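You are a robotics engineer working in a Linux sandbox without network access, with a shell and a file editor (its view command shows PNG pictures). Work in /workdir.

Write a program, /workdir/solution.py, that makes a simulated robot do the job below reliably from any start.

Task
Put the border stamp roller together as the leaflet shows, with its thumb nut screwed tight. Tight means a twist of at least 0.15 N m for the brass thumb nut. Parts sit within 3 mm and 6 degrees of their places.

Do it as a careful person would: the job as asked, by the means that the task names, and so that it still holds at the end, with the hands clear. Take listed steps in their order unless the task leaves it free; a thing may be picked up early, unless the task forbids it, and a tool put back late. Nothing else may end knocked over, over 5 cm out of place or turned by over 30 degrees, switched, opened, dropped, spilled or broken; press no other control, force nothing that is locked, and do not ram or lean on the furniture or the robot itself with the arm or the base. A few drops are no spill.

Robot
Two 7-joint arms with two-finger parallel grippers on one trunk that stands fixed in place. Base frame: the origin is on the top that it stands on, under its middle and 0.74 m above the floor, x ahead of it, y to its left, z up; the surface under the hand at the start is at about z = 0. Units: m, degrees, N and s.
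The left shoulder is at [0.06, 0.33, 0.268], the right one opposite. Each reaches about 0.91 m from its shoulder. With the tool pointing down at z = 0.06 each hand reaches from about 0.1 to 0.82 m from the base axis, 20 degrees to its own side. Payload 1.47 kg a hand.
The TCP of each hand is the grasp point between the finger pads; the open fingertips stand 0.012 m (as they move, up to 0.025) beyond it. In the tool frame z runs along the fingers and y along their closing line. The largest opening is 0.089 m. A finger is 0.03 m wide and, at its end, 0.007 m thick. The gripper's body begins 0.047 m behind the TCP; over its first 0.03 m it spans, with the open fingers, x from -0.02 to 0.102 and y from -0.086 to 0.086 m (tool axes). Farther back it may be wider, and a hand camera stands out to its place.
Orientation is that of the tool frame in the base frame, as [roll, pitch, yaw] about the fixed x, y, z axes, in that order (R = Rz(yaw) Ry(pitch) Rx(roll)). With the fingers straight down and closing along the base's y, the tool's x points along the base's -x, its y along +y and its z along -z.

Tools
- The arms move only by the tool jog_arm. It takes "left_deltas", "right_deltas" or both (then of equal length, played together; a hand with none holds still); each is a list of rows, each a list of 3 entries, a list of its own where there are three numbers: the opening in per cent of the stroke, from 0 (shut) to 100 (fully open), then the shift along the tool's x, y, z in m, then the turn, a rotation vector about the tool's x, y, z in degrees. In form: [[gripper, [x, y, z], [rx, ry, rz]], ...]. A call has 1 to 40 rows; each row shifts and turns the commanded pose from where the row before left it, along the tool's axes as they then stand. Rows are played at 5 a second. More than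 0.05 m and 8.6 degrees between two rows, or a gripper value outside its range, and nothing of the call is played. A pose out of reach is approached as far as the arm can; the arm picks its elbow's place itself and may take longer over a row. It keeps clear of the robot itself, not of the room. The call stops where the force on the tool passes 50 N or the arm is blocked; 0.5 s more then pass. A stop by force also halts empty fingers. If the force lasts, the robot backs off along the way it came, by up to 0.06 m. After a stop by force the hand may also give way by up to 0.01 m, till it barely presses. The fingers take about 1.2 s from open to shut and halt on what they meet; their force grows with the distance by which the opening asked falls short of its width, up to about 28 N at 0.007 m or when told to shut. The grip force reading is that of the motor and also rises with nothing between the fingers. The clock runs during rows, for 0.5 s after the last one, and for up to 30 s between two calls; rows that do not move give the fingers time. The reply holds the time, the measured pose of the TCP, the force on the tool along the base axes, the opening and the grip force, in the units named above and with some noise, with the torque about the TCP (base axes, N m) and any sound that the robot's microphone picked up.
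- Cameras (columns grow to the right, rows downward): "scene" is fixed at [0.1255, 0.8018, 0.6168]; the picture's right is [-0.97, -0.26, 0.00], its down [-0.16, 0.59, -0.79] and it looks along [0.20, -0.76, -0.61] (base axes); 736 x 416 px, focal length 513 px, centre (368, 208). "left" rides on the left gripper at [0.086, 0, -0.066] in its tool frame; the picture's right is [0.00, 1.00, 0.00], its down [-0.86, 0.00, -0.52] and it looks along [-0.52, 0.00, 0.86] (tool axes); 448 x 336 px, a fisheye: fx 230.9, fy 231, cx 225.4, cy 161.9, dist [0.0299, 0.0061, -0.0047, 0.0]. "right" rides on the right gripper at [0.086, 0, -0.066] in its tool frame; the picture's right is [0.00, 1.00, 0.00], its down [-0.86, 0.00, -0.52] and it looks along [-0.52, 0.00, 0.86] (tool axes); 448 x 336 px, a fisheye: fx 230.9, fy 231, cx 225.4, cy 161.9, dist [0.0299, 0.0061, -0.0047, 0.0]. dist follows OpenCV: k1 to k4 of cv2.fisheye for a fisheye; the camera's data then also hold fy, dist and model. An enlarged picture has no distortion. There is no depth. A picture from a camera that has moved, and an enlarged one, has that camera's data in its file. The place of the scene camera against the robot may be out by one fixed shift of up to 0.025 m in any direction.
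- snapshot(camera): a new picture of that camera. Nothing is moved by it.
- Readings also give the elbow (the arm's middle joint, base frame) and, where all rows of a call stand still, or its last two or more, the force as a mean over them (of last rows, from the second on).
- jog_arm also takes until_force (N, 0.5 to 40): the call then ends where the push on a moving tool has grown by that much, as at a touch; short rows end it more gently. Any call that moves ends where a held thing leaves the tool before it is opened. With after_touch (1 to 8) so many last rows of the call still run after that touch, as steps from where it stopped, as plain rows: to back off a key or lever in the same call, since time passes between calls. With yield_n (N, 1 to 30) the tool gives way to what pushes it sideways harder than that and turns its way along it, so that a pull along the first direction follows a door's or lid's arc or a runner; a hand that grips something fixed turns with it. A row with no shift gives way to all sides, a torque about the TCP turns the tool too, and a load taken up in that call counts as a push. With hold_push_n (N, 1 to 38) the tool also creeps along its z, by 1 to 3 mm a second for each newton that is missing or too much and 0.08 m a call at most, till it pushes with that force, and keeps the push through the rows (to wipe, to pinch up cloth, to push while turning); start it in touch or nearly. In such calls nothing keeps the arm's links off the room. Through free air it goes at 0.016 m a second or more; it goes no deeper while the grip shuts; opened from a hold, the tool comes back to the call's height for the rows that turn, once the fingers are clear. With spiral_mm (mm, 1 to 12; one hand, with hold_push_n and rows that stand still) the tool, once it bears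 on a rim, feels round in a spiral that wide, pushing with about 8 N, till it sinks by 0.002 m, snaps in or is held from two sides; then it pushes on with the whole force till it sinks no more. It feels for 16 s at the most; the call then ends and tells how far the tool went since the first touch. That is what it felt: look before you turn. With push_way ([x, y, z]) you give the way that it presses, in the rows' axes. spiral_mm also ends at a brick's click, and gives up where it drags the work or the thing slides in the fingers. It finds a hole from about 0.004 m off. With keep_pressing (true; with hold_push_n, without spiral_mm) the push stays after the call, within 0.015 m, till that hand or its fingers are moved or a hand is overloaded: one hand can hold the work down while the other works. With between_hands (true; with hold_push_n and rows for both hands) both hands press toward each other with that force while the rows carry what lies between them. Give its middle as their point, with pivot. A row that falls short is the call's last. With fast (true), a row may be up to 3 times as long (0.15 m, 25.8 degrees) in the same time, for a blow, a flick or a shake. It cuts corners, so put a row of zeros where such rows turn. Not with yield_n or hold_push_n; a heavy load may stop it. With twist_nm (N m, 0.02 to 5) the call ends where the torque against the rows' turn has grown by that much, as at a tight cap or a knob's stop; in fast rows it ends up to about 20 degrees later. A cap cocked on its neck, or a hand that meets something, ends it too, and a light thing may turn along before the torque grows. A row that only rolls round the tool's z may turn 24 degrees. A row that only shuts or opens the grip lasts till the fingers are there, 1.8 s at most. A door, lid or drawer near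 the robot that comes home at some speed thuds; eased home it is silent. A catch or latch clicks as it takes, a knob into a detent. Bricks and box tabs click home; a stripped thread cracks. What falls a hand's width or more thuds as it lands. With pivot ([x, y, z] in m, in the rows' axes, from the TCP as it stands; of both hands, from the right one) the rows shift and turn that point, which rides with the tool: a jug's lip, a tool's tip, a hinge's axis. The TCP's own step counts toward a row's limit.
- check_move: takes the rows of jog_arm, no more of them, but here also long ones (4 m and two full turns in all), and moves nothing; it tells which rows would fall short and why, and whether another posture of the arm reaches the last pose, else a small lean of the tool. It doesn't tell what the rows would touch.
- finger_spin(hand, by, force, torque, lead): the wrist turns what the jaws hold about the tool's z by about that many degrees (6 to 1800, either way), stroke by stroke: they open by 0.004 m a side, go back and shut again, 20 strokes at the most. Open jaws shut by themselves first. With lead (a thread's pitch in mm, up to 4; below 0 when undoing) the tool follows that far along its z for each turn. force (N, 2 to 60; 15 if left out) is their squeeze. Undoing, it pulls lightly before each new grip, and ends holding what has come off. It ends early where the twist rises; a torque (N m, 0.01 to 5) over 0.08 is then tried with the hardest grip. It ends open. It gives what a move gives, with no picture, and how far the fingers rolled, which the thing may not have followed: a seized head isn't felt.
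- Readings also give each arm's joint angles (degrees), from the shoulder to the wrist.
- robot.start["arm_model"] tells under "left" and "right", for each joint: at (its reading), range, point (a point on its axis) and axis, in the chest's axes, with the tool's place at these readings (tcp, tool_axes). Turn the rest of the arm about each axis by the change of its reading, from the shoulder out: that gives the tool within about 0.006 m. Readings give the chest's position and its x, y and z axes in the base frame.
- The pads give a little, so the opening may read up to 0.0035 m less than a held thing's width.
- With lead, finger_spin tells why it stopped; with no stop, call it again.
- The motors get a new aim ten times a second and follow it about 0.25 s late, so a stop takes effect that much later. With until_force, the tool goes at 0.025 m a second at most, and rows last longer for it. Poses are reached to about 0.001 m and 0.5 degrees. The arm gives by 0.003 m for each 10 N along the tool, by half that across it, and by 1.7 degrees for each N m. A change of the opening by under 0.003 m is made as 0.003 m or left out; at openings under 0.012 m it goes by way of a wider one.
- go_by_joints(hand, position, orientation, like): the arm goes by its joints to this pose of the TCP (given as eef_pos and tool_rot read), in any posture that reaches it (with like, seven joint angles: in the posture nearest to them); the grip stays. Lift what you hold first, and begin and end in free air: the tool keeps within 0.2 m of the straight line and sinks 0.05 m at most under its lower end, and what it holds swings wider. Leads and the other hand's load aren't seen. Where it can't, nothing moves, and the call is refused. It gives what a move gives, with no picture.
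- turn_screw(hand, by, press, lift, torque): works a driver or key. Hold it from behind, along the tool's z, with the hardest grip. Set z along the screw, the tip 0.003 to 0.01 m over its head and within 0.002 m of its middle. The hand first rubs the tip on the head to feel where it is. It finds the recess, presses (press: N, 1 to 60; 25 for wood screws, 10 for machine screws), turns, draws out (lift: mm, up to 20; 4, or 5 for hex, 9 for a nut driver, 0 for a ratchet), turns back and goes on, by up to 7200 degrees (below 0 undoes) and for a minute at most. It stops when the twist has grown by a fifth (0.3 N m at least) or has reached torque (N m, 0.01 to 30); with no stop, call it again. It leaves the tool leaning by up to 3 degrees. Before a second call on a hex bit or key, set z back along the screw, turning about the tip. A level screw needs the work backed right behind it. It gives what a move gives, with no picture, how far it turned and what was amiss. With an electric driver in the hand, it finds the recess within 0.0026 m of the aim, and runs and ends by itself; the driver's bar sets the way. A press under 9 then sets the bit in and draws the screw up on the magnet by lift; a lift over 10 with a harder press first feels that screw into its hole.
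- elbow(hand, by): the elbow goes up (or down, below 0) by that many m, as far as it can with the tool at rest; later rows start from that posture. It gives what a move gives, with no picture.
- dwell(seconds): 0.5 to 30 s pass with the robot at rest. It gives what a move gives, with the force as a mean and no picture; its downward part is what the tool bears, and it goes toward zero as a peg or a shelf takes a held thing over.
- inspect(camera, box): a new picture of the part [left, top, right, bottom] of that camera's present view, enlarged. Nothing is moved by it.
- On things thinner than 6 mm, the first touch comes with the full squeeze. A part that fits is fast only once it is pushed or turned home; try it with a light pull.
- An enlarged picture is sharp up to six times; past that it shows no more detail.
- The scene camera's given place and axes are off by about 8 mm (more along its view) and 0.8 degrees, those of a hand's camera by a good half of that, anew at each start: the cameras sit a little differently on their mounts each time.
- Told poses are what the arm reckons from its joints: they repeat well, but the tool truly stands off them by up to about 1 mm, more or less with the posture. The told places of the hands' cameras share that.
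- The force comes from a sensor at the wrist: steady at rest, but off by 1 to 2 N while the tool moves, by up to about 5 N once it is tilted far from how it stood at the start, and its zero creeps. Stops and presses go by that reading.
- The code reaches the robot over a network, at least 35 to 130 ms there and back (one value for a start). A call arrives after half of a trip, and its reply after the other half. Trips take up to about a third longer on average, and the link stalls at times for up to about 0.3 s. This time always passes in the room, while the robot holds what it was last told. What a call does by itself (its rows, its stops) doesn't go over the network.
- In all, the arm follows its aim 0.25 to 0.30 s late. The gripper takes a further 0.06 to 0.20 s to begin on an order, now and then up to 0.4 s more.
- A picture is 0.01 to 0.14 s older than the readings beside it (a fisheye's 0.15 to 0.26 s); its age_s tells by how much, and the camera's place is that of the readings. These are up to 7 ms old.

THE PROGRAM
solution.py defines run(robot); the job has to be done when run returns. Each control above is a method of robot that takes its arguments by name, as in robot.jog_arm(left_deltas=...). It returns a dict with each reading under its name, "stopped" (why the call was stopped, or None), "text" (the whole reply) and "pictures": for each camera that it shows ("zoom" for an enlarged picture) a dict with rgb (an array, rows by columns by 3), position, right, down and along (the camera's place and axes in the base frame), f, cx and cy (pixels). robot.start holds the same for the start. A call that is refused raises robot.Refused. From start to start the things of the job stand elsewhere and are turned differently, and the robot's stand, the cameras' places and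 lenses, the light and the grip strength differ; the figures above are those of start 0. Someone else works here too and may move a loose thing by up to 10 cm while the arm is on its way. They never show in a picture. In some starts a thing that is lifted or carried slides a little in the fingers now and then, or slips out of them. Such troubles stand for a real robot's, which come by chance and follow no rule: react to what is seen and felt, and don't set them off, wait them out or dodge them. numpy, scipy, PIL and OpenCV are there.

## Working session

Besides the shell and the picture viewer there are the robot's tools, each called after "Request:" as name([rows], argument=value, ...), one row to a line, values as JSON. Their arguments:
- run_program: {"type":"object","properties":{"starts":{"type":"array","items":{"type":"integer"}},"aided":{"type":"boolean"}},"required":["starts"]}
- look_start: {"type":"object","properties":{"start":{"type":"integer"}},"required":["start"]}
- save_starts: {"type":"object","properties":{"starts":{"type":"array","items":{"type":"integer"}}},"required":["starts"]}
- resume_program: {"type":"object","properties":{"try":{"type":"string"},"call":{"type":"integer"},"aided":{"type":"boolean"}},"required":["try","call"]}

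Start 0 reads:
time_s: 0.0
left_eef_pos: [0.3641, 0.143, 0.3389]
left_tool_rot: [180.0, 0.0, -180.0]
left_contact_force: [0.0, 0.0, 0.0]
left_ft_torque: [0.0, 0.0, 0.0]
left_gripper_width: 0.0889
left_gripper_force: 0.0
left_joint angles: [62.0, -26.3, -23.6, 121.5, -10.3, 82.9, -138.2]
left_elbow: [0.038, 0.4161, 0.5518]
right_eef_pos: [0.3704, -0.1261, 0.3207]
right_tool_rot: [-179.8, 0.0, -179.9]
right_contact_force: [0.0, 0.0, 0.0]
right_ft_torque: [0.0, 0.0, 0.0]
right_gripper_width: 0.0889
right_gripper_force: 0.1
right_joint angles: [39.5, -21.0, -5.1, 122.5, -2.0, 78.5, -144.9]
right_elbow: [0.0198, -0.3689, 0.56]
chest position: [-0.0001, 0.0002, 0.268]
chest axes: [[1.0, 0.0004, 0.0], [-0.0004, 1.0, 0.0], [0.0, 0.0, 1.0]]
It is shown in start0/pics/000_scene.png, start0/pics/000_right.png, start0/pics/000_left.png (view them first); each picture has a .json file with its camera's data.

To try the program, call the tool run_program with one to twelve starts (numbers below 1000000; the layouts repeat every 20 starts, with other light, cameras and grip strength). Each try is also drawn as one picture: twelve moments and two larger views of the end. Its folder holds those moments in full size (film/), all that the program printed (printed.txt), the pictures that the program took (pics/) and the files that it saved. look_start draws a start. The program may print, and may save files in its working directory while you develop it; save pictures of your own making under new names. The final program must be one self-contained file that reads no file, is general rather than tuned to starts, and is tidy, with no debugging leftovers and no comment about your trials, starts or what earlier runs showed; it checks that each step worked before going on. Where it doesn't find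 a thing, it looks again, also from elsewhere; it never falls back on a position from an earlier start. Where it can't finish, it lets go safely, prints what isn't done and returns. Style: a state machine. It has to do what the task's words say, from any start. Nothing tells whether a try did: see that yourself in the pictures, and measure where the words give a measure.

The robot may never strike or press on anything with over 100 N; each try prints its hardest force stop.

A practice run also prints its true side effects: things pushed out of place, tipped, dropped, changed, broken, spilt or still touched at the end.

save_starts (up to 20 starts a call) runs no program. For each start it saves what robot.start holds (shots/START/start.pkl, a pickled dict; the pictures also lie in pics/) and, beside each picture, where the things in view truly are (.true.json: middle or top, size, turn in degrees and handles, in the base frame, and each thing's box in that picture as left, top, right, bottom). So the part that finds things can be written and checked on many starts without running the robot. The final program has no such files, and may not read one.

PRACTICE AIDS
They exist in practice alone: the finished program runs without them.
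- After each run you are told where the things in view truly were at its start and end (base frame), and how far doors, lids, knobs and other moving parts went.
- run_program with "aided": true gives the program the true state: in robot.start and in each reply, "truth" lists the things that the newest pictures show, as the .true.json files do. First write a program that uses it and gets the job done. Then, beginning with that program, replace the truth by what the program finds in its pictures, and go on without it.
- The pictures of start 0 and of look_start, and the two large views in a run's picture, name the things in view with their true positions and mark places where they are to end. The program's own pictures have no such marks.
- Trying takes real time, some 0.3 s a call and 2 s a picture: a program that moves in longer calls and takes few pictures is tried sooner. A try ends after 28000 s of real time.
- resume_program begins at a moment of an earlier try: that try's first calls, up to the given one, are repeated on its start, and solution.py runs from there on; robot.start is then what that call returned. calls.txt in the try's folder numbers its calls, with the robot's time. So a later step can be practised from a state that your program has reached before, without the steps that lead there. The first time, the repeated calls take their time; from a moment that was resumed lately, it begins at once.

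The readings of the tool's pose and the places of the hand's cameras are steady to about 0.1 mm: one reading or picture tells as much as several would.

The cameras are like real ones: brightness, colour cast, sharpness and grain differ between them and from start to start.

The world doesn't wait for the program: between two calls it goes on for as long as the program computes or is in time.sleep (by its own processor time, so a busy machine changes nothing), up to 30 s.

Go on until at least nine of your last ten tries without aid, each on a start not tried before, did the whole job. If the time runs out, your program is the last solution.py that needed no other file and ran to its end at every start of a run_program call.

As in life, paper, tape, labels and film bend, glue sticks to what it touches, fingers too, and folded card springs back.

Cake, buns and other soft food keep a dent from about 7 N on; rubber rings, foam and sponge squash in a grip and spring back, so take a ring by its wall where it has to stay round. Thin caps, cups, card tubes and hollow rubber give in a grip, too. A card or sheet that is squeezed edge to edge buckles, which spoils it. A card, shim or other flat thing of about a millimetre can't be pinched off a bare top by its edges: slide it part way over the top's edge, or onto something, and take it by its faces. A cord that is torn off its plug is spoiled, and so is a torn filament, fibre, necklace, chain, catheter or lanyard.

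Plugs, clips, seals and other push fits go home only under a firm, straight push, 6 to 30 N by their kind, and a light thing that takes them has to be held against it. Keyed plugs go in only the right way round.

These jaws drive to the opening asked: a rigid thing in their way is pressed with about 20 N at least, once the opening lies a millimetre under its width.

```bash
cd /workdir; ls -laR . | head -50; cat start0/pics/*.json; nproc; free -g; python3 -c "import cv2, scipy, numpy; print(cv2.__version__, scipy.__version__, numpy.__version__)"
```

```text
.:
total 16
drwxr-xr-x  4 agent agent 4096 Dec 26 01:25 .
drwxr-xr-x 22 root  root  4096 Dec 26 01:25 ..
drwxr-xr-x  2 agent agent 4096 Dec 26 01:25 pics
drwxr-xr-x  3 agent agent 4096 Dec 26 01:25 start0

./pics:
total 8
drwxr-xr-x 2 agent agent 4096 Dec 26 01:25 .
drwxr-xr-x 4 agent agent 4096 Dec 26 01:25 ..

./start0:
total 12
drwxr-xr-x 3 agent agent 4096 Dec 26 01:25 .
drwxr-xr-x 4 agent agent 4096 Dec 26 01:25 ..
drwxr-xr-x 2 agent agent 4096 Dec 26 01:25 pics

./start0/pics:
total 880
drwxr-xr-x 2 agent agent   4096 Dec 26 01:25 .
drwxr-xr-x 3 agent agent   4096 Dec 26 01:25 ..
-rw-r--r-- 1 agent agent    268 Jan  1  1970 000_left.json
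-rw-r--r-- 1 agent agent 232928 Jan  1  1970 000_left.png
-rw-r--r-- 1 agent agent    271 Jan  1  1970 000_right.json
-rw-r--r-- 1 agent agent 230531 Jan  1  1970 000_right.png
-rw-r--r-- 1 agent agent    199 Jan  1  1970 000_scene.json
-rw-r--r-- 1 agent agent 411190 Jan  1  1970 000_scene.png
{"position": [0.2774, 0.1425, 0.4042], "right": [0.001, 1.0, 0.0004], "down": [0.8561, -0.0011, 0.5168], "along": [0.5168, -0.0001, -0.8561], "f": 230.9, "cx": 225.4, "cy": 161.9, "fy": 231.0, "dist": [0.0299, 0.0061, -0.0047, 0.0], "model": "fisheye", "age_s": 0.215}{"position": [0.2837, -0.1262, 0.3858], "right": [-0.0012, 1.0, -0.0024], "down": [0.8564, 0.0024, 0.5163], "along": [0.5163, -0.0015, -0.8564], "f": 230.9, "cx": 225.4, "cy": 161.9, "fy": 231.0, "dist": [0.0299, 0.0061, -0.0047, 0.0], "model": "fisheye", "age_s": 0.201}{"position": [0.1255, 0.8018, 0.6168], "right": [-0.9665, -0.2567, 0.0], "down": [-0.1575, 0.5931, -0.7895], "along": [0.2026, -0.7631, -0.6137], "f": 513.1, "cx": 368.0, "cy": 208.0, "age_s": 0.108}2
               total        used        free      shared  buff/cache   available
Mem:               3           0           3           0           0           3
Swap:              0           0           0
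4.12.0 1.16.1 2.3.5
```

View /workdir/start0/pics/000_scene.png

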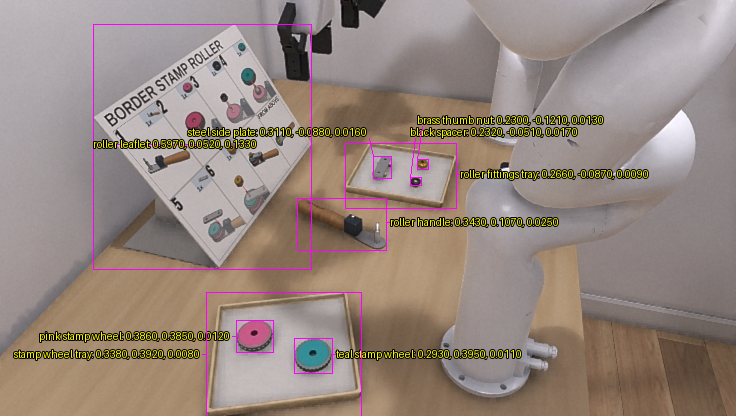

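View /workdir/start0/pics/000_right.png

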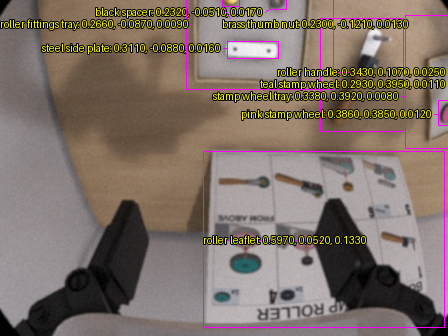

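View /workdir/start0/pics/000_left.png

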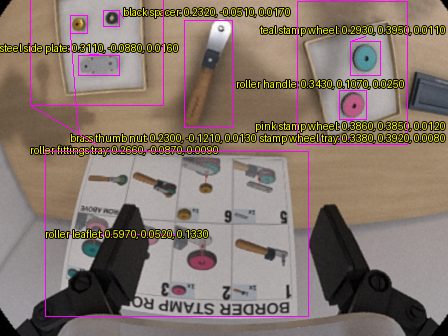

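Request:
save_starts(starts=[0,1,2,3,4,5,6,7,8,9,10,11,12,13,14,15,16,17,18,19])

```text
shots/0: start.pkl, pics/000_scene.true.json, pics/000_right.true.json, pics/000_left.true.json
shots/1: start.pkl, pics/000_scene.true.json, pics/000_right.true.json, pics/000_left.true.json
shots/2: start.pkl, pics/000_scene.true.json, pics/000_right.true.json, pics/000_left.true.json
shots/3: start.pkl, pics/000_scene.true.json, pics/000_right.true.json, pics/000_left.true.json
shots/4: start.pkl, pics/000_scene.true.json, pics/000_right.true.json, pics/000_left.true.json
shots/5: start.pkl, pics/000_scene.true.json, pics/000_right.true.json, pics/000_left.true.json
shots/6: start.pkl, pics/000_scene.true.json, pics/000_right.true.json, pics/000_left.true.json
shots/7: start.pkl, pics/000_scene.true.json, pics/000_right.true.json, pics/000_left.true.json
shots/8: start.pkl, pics/000_scene.true.json, pics/000_right.true.json, pics/000_left.true.json
shots/9: start.pkl, pics/000_scene.true.json, pics/000_right.true.json, pics/000_left.true.json
shots/10: start.pkl, pics/000_scene.true.json, pics/000_right.true.json, pics/000_left.true.json
shots/11: start.pkl, pics/000_scene.true.json, pics/000_right.true.json, pics/000_left.true.json
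shots/12: start.pkl, pics/000_scene.true.json, pics/000_right.true.json, pics/000_left.true.json
shots/13: start.pkl, pics/000_scene.true.json, pics/000_right.true.json, pics/000_left.true.json
shots/14: start.pkl, pics/000_scene.true.json, pics/000_right.true.json, pics/000_left.true.json
shots/15: start.pkl, pics/000_scene.true.json, pics/000_right.true.json, pics/000_left.true.json
shots/16: start.pkl, pics/000_scene.true.json, pics/000_right.true.json, pics/000_left.true.json
shots/17: start.pkl, pics/000_scene.true.json, pics/000_right.true.json, pics/000_left.true.json
shots/18: start.pkl, pics/000_scene.true.json, pics/000_right.true.json, pics/000_left.true.json
shots/19: start.pkl, pics/000_scene.true.json, pics/000_right.true.json, pics/000_left.true.json
```

```bash
cd /workdir; cat > solution.py <<'EOF'
def run(robot):
    print(robot.start.keys())
    for k,v in robot.start.items():
        if k!='pictures': print(k, v)
    r=robot.inspect(camera="scene", box=[90,20,320,270])
    print(r['text'])
    r=robot.inspect(camera="scene", box=[100,60,230,190])
    r=robot.inspect(camera="scene", box=[180,30,310,160])
    r=robot.inspect(camera="scene", box=[150,140,310,270])
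    r=robot.inspect(camera="scene", box=[290,185,400,260])
    r=robot.inspect(camera="scene", box=[345,135,460,210])
    r=robot.inspect(camera="scene", box=[220,300,350,390])
    r=robot.inspect(camera="left", box=[60,150,310,320])
    r=robot.inspect(camera="left", box=[160,10,260,130])
    r=robot.inspect(camera="left", box=[50,0,150,100])
    print({k:(v if k!='rgb' else v.shape) for k,v in r['pictures']['zoom'].items()})
    print(r.keys())
EOF
```

```text
(no output)
```

Request:
run_program(starts=[0], aided=true)

```text
start 0: the program ran to its end; ended at 1 s after 10 calls; force stops 0; side effects: none; picture: runs/002_start0/film.png
truly, at the start (base frame, m): roller handle middle [0.343, 0.107, 0.025], turned -19.0 degrees; pink stamp wheel middle [0.386, 0.385, 0.012], turned -67.0 degrees; black spacer middle [0.232, -0.051, 0.017], turned -91.0 degrees; teal stamp wheel middle [0.293, 0.395, 0.011], turned -67.0 degrees; steel side plate middle [0.311, -0.088, 0.016], turned -91.0 degrees; brass thumb nut middle [0.23, -0.121, 0.013], turned -91.0 degrees; roller fittings tray middle [0.266, -0.087, 0.009], turned -91.0 degrees; roller leaflet middle [0.597, 0.052, 0.133], turned -92.0 degrees; stamp wheel tray middle [0.338, 0.392, 0.008], turned -67.0 degrees
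truly, at the end (base frame, m): roller handle middle [0.343, 0.107, 0.025], turned -19.0 degrees; pink stamp wheel middle [0.386, 0.385, 0.012], turned -67.0 degrees; black spacer middle [0.232, -0.051, 0.017], turned -91.0 degrees; teal stamp wheel middle [0.293, 0.395, 0.011], turned -67.0 degrees; steel side plate middle [0.311, -0.088, 0.016], turned -91.0 degrees; brass thumb nut middle [0.23, -0.121, 0.013], turned -91.0 degrees; roller fittings tray middle [0.266, -0.087, 0.009], turned -91.0 degrees; roller leaflet middle [0.597, 0.052, 0.133], turned -92.0 degrees; stamp wheel tray middle [0.338, 0.392, 0.008], turned -67.0 degrees
e': 'brass thumb nut', 'centre': [0.23, -0.121, 0.013], 'size': [0.024, 0.024, 0.014], 'yaw': -91.0, 'tilt': 0, 'foot_top_z': [0.006, 0.02]}, {'name': 'roller fittings tray', 'centre': [0.266, -0.087, 0.009], 'size': [0.18, 0.2, 0.017], 'yaw': -91.0, 'tilt': 0, 'foot_top_z': [0.0, 0.017]}, {'name': 'roller leaflet', 'centre': [0.597, 0.052, 0.133], 'size': [0.42, 0.193, 0.265], 'yaw': -92.0, 'tilt': 0, 'foot_top_z': [0.0, 0.265]}, {'name': 'stamp wheel tray', 'centre': [0.338, 0.392, 0.008], 'size': [0.18, 0.2, 0.016], 'yaw': -67.0, 'tilt': 0, 'foot_top_z': [0.0, 0.016]}]
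arm_model {'left': {'at': [62.01, -26.26, -23.64, 121.49, -10.33, 82.92, -138.2], 'range': [[-175.0, 175.0], [-116.0, 118.0], [-175.0, 175.0], [-3.0, 181.0], [-175.0, 175.0], [-95.0, 178.0], [-175.0, 175.0]], 'point': [[0.06, 0.33, 0.0], [0.06, 0.33, 0.0], [-0.0008, 0.4445, 0.2628], [0.038, 0.4163, 0.2841], [0.3074, 0.1935, 0.3177], [0.3074, 0.1935, 0.3177], [0.364, 0.1428, 0.2207]], 'axis': [[0.0, 0.0, -1.0], [0.8831, 0.4693, 0.0], [0.2076, -0.3907, -0.8968], [0.6403, 0.7474, -0.1774], [-0.7391, 0.6623, 0.1229], [0.6674, 0.7447, 0.0007], [-0.0008, -0.0002, 1.0]], 'slides': [False, False, False, False, False, False, False], 'tcp': [0.3642, 0.1428, 0.0709], 'tool_axes': [[-1.0, 0.0011, -0.0008], [0.0011, 1.0, 0.0002], [0.0008, 0.0002, -1.0]]}, 'right': {'at': [39.54, -20.98, -5.09, 122.48, -2.0, 78.49, -144.87], 'range': [[-175.0, 175.0], [-116.0, 118.0], [-175.0, 175.0], [-3.0, 181.0], [-175.0, 175.0], [-95.0, 178.0], [-175.0, 175.0]], 'point': [[0.06, -0.33, 0.0], [0.06, -0.33, 0.0], [-0.0209, -0.3968, 0.2736], [0.0197, -0.3693, 0.2923], [0.3082, -0.1691, 0.2995], [0.3082, -0.1691, 0.2995], [0.3703, -0.1256, 0.2024]], 'axis': [[0.0, 0.0, 1.0], [-0.6366, 0.7712, 0.0], [-0.2761, -0.2279, 0.9337], [-0.5703, 0.8208, 0.0317], [0.8009, 0.5642, -0.2007], [-0.5763, 0.8172, -0.0024], [0.0005, -0.0026, -1.0]], 'slides': [False, False, False, False, False, False, False], 'tcp': [0.3704, -0.126, 0.0526], 'tool_axes': [[-1.0, -0.0011, -0.0005], [-0.0011, 1.0, -0.0026], [0.0005, -0.0026, -1.0]]}}
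1.66 times; it has an f, cx and cy of its own
{'position': array([0.2775, 0.1424, 0.4042]), 'right': array([1.4e-03, 1.0e+00, 4.0e-04]), 'down': array([ 0.8561, -0.0014,  0.5168]), 'along': array([ 5.168e-01, -3.000e-04, -8.561e-01]), 'f': 556.7, 'cx': 640.0, 'cy': 598.0, 'age_s': 0.245, 'rgb': (448, 448, 3)}
dict_keys(['stopped', 'text', '2.41 times; it has an f, cx and cy of its own', 'truth', 'pictures'])
```

```bash
cd /workdir; ls runs/*; ls runs/002_start0/pics; cat runs/002_start0/printed.txt | head -c 5000; cat shots/0/pics/000_scene.true.json
```

```text
calls.txt
film
film.png
pics
printed.txt
solution.py
000_left.json
000_left.png
000_right.json
000_right.png
000_scene.json
000_scene.png
001_zoom.json
001_zoom.png
002_zoom.json
002_zoom.png
003_zoom.json
003_zoom.png
004_zoom.json
004_zoom.png
005_zoom.json
005_zoom.png
006_zoom.json
006_zoom.png
007_zoom.json
007_zoom.png
008_zoom.json
008_zoom.png
009_zoom.json
009_zoom.png
010_zoom.json
010_zoom.png
dict_keys(['stopped', 'text', 'time_s', 'left_eef_pos', 'left_tool_rot', 'left_contact_force', 'left_ft_torque', 'left_gripper_width', 'left_gripper_force', 'left_joint angles', 'left_elbow', 'right_eef_pos', 'right_tool_rot', 'right_contact_force', 'right_ft_torque', 'right_gripper_width', 'right_gripper_force', 'right_joint angles', 'right_elbow', 'chest position', 'chest axes', 'truth', 'pictures', 'arm_model'])
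stopped None
text time_s: 0.0
left_eef_pos: [0.3641, 0.143, 0.3389]
left_tool_rot: [180.0, 0.0, -180.0]
left_contact_force: [0.0, 0.0, 0.0]
left_ft_torque: [0.0, 0.0, 0.0]
left_gripper_width: 0.0889
left_gripper_force: 0.0
left_joint angles: [62.0, -26.3, -23.6, 121.5, -10.3, 82.9, -138.2]
left_elbow: [0.038, 0.4161, 0.5518]
right_eef_pos: [0.3704, -0.1261, 0.3207]
right_tool_rot: [-179.8, 0.0, -179.9]
right_contact_force: [0.0, 0.0, 0.0]
right_ft_torque: [0.0, 0.0, 0.0]
right_gripper_width: 0.0889
right_gripper_force: 0.1
right_joint angles: [39.5, -21.0, -5.1, 122.5, -2.0, 78.5, -144.9]
right_elbow: [0.0198, -0.3689, 0.56]
chest position: [-0.0001, 0.0002, 0.268]
chest axes: [[1.0, 0.0004, 0.0], [-0.0004, 1.0, 0.0], [0.0, 0.0, 1.0]]
time_s 0.0
left_eef_pos [0.3641, 0.143, 0.3389]
left_tool_rot [180.0, 0.0, -180.0]
left_contact_force [0.0, 0.0, 0.0]
left_ft_torque [0.0, 0.0, 0.0]
left_gripper_width 0.0889
left_gripper_force 0.0
left_joint angles [62.0, -26.3, -23.6, 121.5, -10.3, 82.9, -138.2]
left_elbow [0.038, 0.4161, 0.5518]
right_eef_pos [0.3704, -0.1261, 0.3207]
right_tool_rot [-179.8, 0.0, -179.9]
right_contact_force [0.0, 0.0, 0.0]
right_ft_torque [0.0, 0.0, 0.0]
right_gripper_width 0.0889
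right_gripper_force 0.1
right_joint angles [39.5, -21.0, -5.1, 122.5, -2.0, 78.5, -144.9]
right_elbow [0.0198, -0.3689, 0.56]
chest position [-0.0001, 0.0002, 0.268]
chest axes [[1.0, 0.0004, 0.0], [-0.0004, 1.0, 0.0], [0.0, 0.0, 1.0]]
truth [{'name': 'roller handle', 'centre': [0.343, 0.107, 0.025], 'size': [0.194, 0.032, 0.049], 'yaw': -19.0, 'tilt': 0, 'foot_top_z': [0.0, 0.049]}, {'name': 'pink stamp wheel', 'centre': [0.386, 0.385, 0.012], 'size': [0.052, 0.052, 0.012], 'yaw': -67.0, 'tilt': 0, 'foot_top_z': [0.006, 0.018]}, {'name': 'black spacer', 'centre': [0.232, -0.051, 0.017], 'size': [0.022, 0.022, 0.006], 'yaw': -91.0, 'tilt': 0, 'foot_top_z': [0.014, 0.02]}, {'name': 'teal stamp wheel', 'centre': [0.293, 0.395, 0.011], 'size': [0.052, 0.052, 0.01], 'yaw': -67.0, 'tilt': 0, 'foot_top_z': [0.006, 0.016]}, {'name': 'steel side plate', 'centre': [0.311, -0.088, 0.016], 'size': [0.078, 0.022, 0.004], 'yaw': -91.0, 'tilt': 0, 'foot_top_z': [0.014, 0.018]}, {'name': 'brass thumb nut', 'centre': [0.23, -0.121, 0.013], 'size': [0.024, 0.024, 0.014], 'yaw': -91.0, 'tilt': 0, 'foot_top_z': [0.006, 0.02]}, {'name': 'roller fittings tray', 'centre': [0.266, -0.087, 0.009], 'size': [0.18, 0.2, 0.017], 'yaw': -91.0, 'tilt': 0, 'foot_top_z': [0.0, 0.017]}, {'name': 'roller leaflet', 'centre': [0.597, 0.052, 0.133], 'size': [0.42, 0.193, 0.265], 'yaw': -92.0, 'tilt': 0, 'foot_top_z': [0.0, 0.265]}, {'name': 'stamp wheel tray', 'centre': [0.338, 0.392, 0.008], 'size': [0.18, 0.2, 0.016], 'yaw': -67.0, 'tilt': 0, 'foot_top_z': [0.0, 0.016]}]
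arm_model {'left': {'at': [62.01, -26.26, -23.64, 121.49, -10.33, 82.92, -138.2], 'range': [[-175.0, 175.0], [-116.0, 118.0], [-175.0, 175.0], [-3.0, 181.0], [-175.0, 175.0], [-95.0, 178.0], [-175.0, 175.0]], 'point': [[0.06, 0.33, 0.0], [0.06, 0.33, 0.0], [-0.0008, 0.4445, 0.2628], [0.038, 0.4163, 0.2841], [0.3074, 0.1935, 0.3177], [0.3074, 0.1935, 0.3177], [0.364, 0.1428, 0.2207]], 'axis': [[0.0, 0.0, -1.0], [0.8831, 0.4693, 0.0], [0.2076, -0.3907, -0.8968], [0.6403, 0.7474, -0.1774], [-0.7391, 0.6623, 0.1229], [0.6674, 0.7447, 0.0007], [-0.0008, -0.0002, 1.0]], 'slides': [False, False, False, False, False, False, False], 'tcp': [0.3642, 0.1428, 0.0709], 'tool_axes': [[-1.0, 0.0011, -0.0008], [0.0011, 1.0, 0.0002], [0.0008, 0.0002, -1.0]]}, 'right': {'at': [39.54, -20.98, -5.09, 122.48, -2.0, 78.49, -144.87], 'range': [[-175.0, 175.0], [-116.0, 118.0], [-175.0, 175.0], [-3.0, 181.0], [-175.0, 175.0], [-95.0, 178.0], [-175.0, 175.0]], 'point': [[0.06, -0.33, 0.0], [0.06, -0.33, 0.0], [-0.0209, -0.3968, 0.2736], [0.0197, -0.3693, 0.2923], [0.3082, -0.1691, 0.2995], [0.3082, -0.1691, 0.2995], [0.3703, -0.1256, 0.2024]], 'axis': [[0.0, 0.0, 1.0], [-0.6366, 0.7712, 0.0], [-0.2761, -0.2279, 0.9337], [-0.5703, 0.8208, 0.0317], [0.8009, 0.5642, -0.2007], [-0.5763, 0.8172, -0.0024], [0.0005, -0.0026, -1.0]], 'slides': [False, False, False, False, False, False, False], 'tcp': [0.3704, -0.126, 0.0526], 'tool_axes': [[-1.0, -0.0011, -0.0005], [-0.0011, 1.0, -0.0026], [0.0005, -0.0026, -1.0]]}}
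1.66 times; it has an f, cx and cy of its own
{'position': array([0.2775, 0.1424, 0.4042]), 'right': array([1.4e-03, 1.0e+00, 4.0e-04]), 'down': array([ 0.8561, -0.0014,  0.5168]), 'along': array([ 5.168e-01, -3.000e-04, -8.561e-01]), 'f': 556.7, 'cx': 640.0, 'cy': 598.0, 'age_s': 0.245, 'rg{"time_s": 0.0, "things": [{"name": "roller handle", "centre": [0.343, 0.107, 0.025], "size": [0.194, 0.032, 0.049], "yaw": -19.0, "tilt": 0, "foot_top_z": [0.0, 0.049], "box": [297, 198, 386, 250]}, {"name": "pink stamp wheel", "centre": [0.386, 0.385, 0.012], "size": [0.052, 0.052, 0.012], "yaw": -67.0, "tilt": 0, "foot_top_z": [0.006, 0.018], "box": [236, 320, 273, 352]}, {"name": "black spacer", "centre": [0.232, -0.051, 0.017], "size": [0.022, 0.022, 0.006], "yaw": -91.0, "tilt": 0, "foot_top_z": [0.014, 0.02], "box": [410, 177, 421, 185]}, {"name": "teal stamp wheel", "centre": [0.293, 0.395, 0.011], "size": [0.052, 0.052, 0.01], "yaw": -67.0, "tilt": 0, "foot_top_z": [0.006, 0.016], "box": [294, 338, 332, 373]}, {"name": "steel side plate", "centre": [0.311, -0.088, 0.016], "size": [0.078, 0.022, 0.004], "yaw": -91.0, "tilt": 0, "foot_top_z": [0.014, 0.018], "box": [373, 156, 391, 178]}, {"name": "brass thumb nut", "centre": [0.23, -0.121, 0.013], "size": [0.024, 0.024, 0.014], "yaw": -91.0, "tilt": 0, "foot_top_z": [0.006, 0.02], "box": [417, 159, 428, 169]}, {"name": "roller fittings tray", "centre": [0.266, -0.087, 0.009], "size": [0.18, 0.2, 0.017], "yaw": -91.0, "tilt": 0, "foot_top_z": [0.0, 0.017], "box": [345, 143, 456, 208]}, {"name": "roller leaflet", "centre": [0.597, 0.052, 0.133], "size": [0.42, 0.193, 0.265], "yaw": -92.0, "tilt": 0, "foot_top_z": [0.0, 0.265], "box": [93, 24, 311, 269]}, {"name": "stamp wheel tray", "centre": [0.338, 0.392, 0.008], "size": [0.18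, 0.2, 0.016], "yaw": -67.0, "tilt": 0, "foot_top_z": [0.0, 0.016], "box": [206, 292, 361, 416]}]}
```

View /workdir/runs/002_start0/film.png

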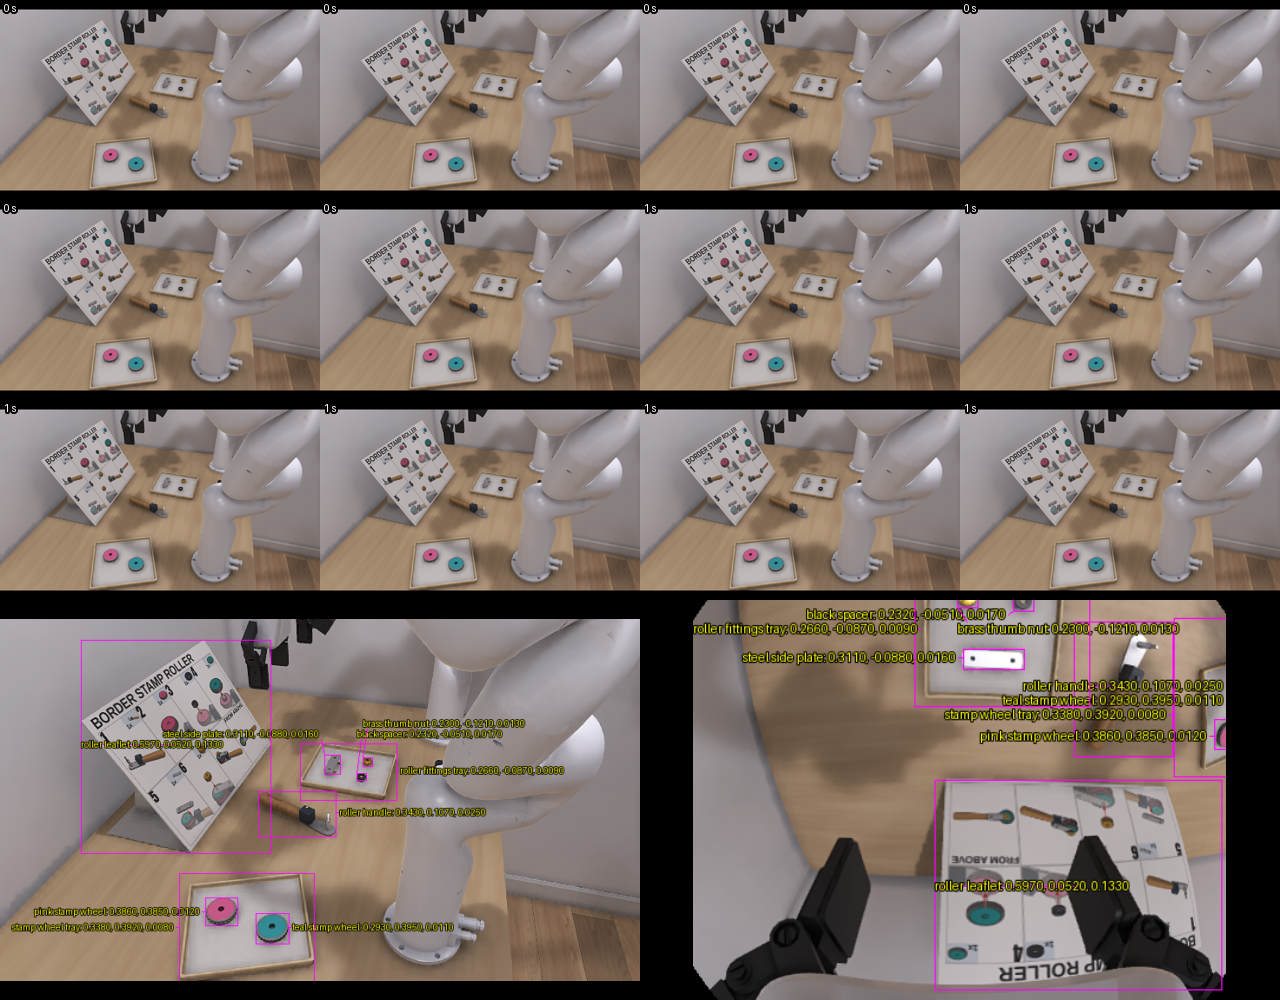

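```bash
cd /workdir; mkdir -p dev; cat > dev/mont.py <<'EOF'
import sys
from PIL import Image
def mont(files,out,cols=3,scale=1.0):
    ims=[Image.open(f).convert('RGB') if isinstance(f,str) else Image.fromarray(f) for f in files]
    if scale!=1: ims=[i.resize((int(i.width*scale),int(i.height*scale)),Image.LANCZOS) for i in ims]
    w=max(i.width for i in ims);h=max(i.height for i in ims)
    rows=(len(ims)+cols-1)//cols
    M=Image.new('RGB',(w*cols,h*rows))
    for k,i in enumerate(ims): M.paste(i,((k%cols)*w,(k//cols)*h))
    M.save(out)
if __name__=='__main__':
    mont(sys.argv[4:],sys.argv[1],int(sys.argv[2]),float(sys.argv[3]))
EOF
python3 -c "
from PIL import Image
import glob
for f in sorted(glob.glob('runs/002_start0/pics/*zoom.png')): print(f,Image.open(f).size)"
P=runs/002_start0/pics; python3 dev/mont.py dev/a.png 2 1 $P/00[1-4]_zoom.png;  python3 dev/mont.py dev/b.png 2 1 $P/00[5-9]_zoom.png $P/010_zoom.png
```

```text
runs/002_start0/pics/001_zoom.png (736, 416)
runs/002_start0/pics/002_zoom.png (736, 416)
runs/002_start0/pics/003_zoom.png (736, 416)
runs/002_start0/pics/004_zoom.png (736, 416)
runs/002_start0/pics/005_zoom.png (736, 416)
runs/002_start0/pics/006_zoom.png (736, 416)
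runs/002_start0/pics/007_zoom.png (736, 416)
runs/002_start0/pics/008_zoom.png (448, 448)
runs/002_start0/pics/009_zoom.png (448, 448)
runs/002_start0/pics/010_zoom.png (448, 448)
```

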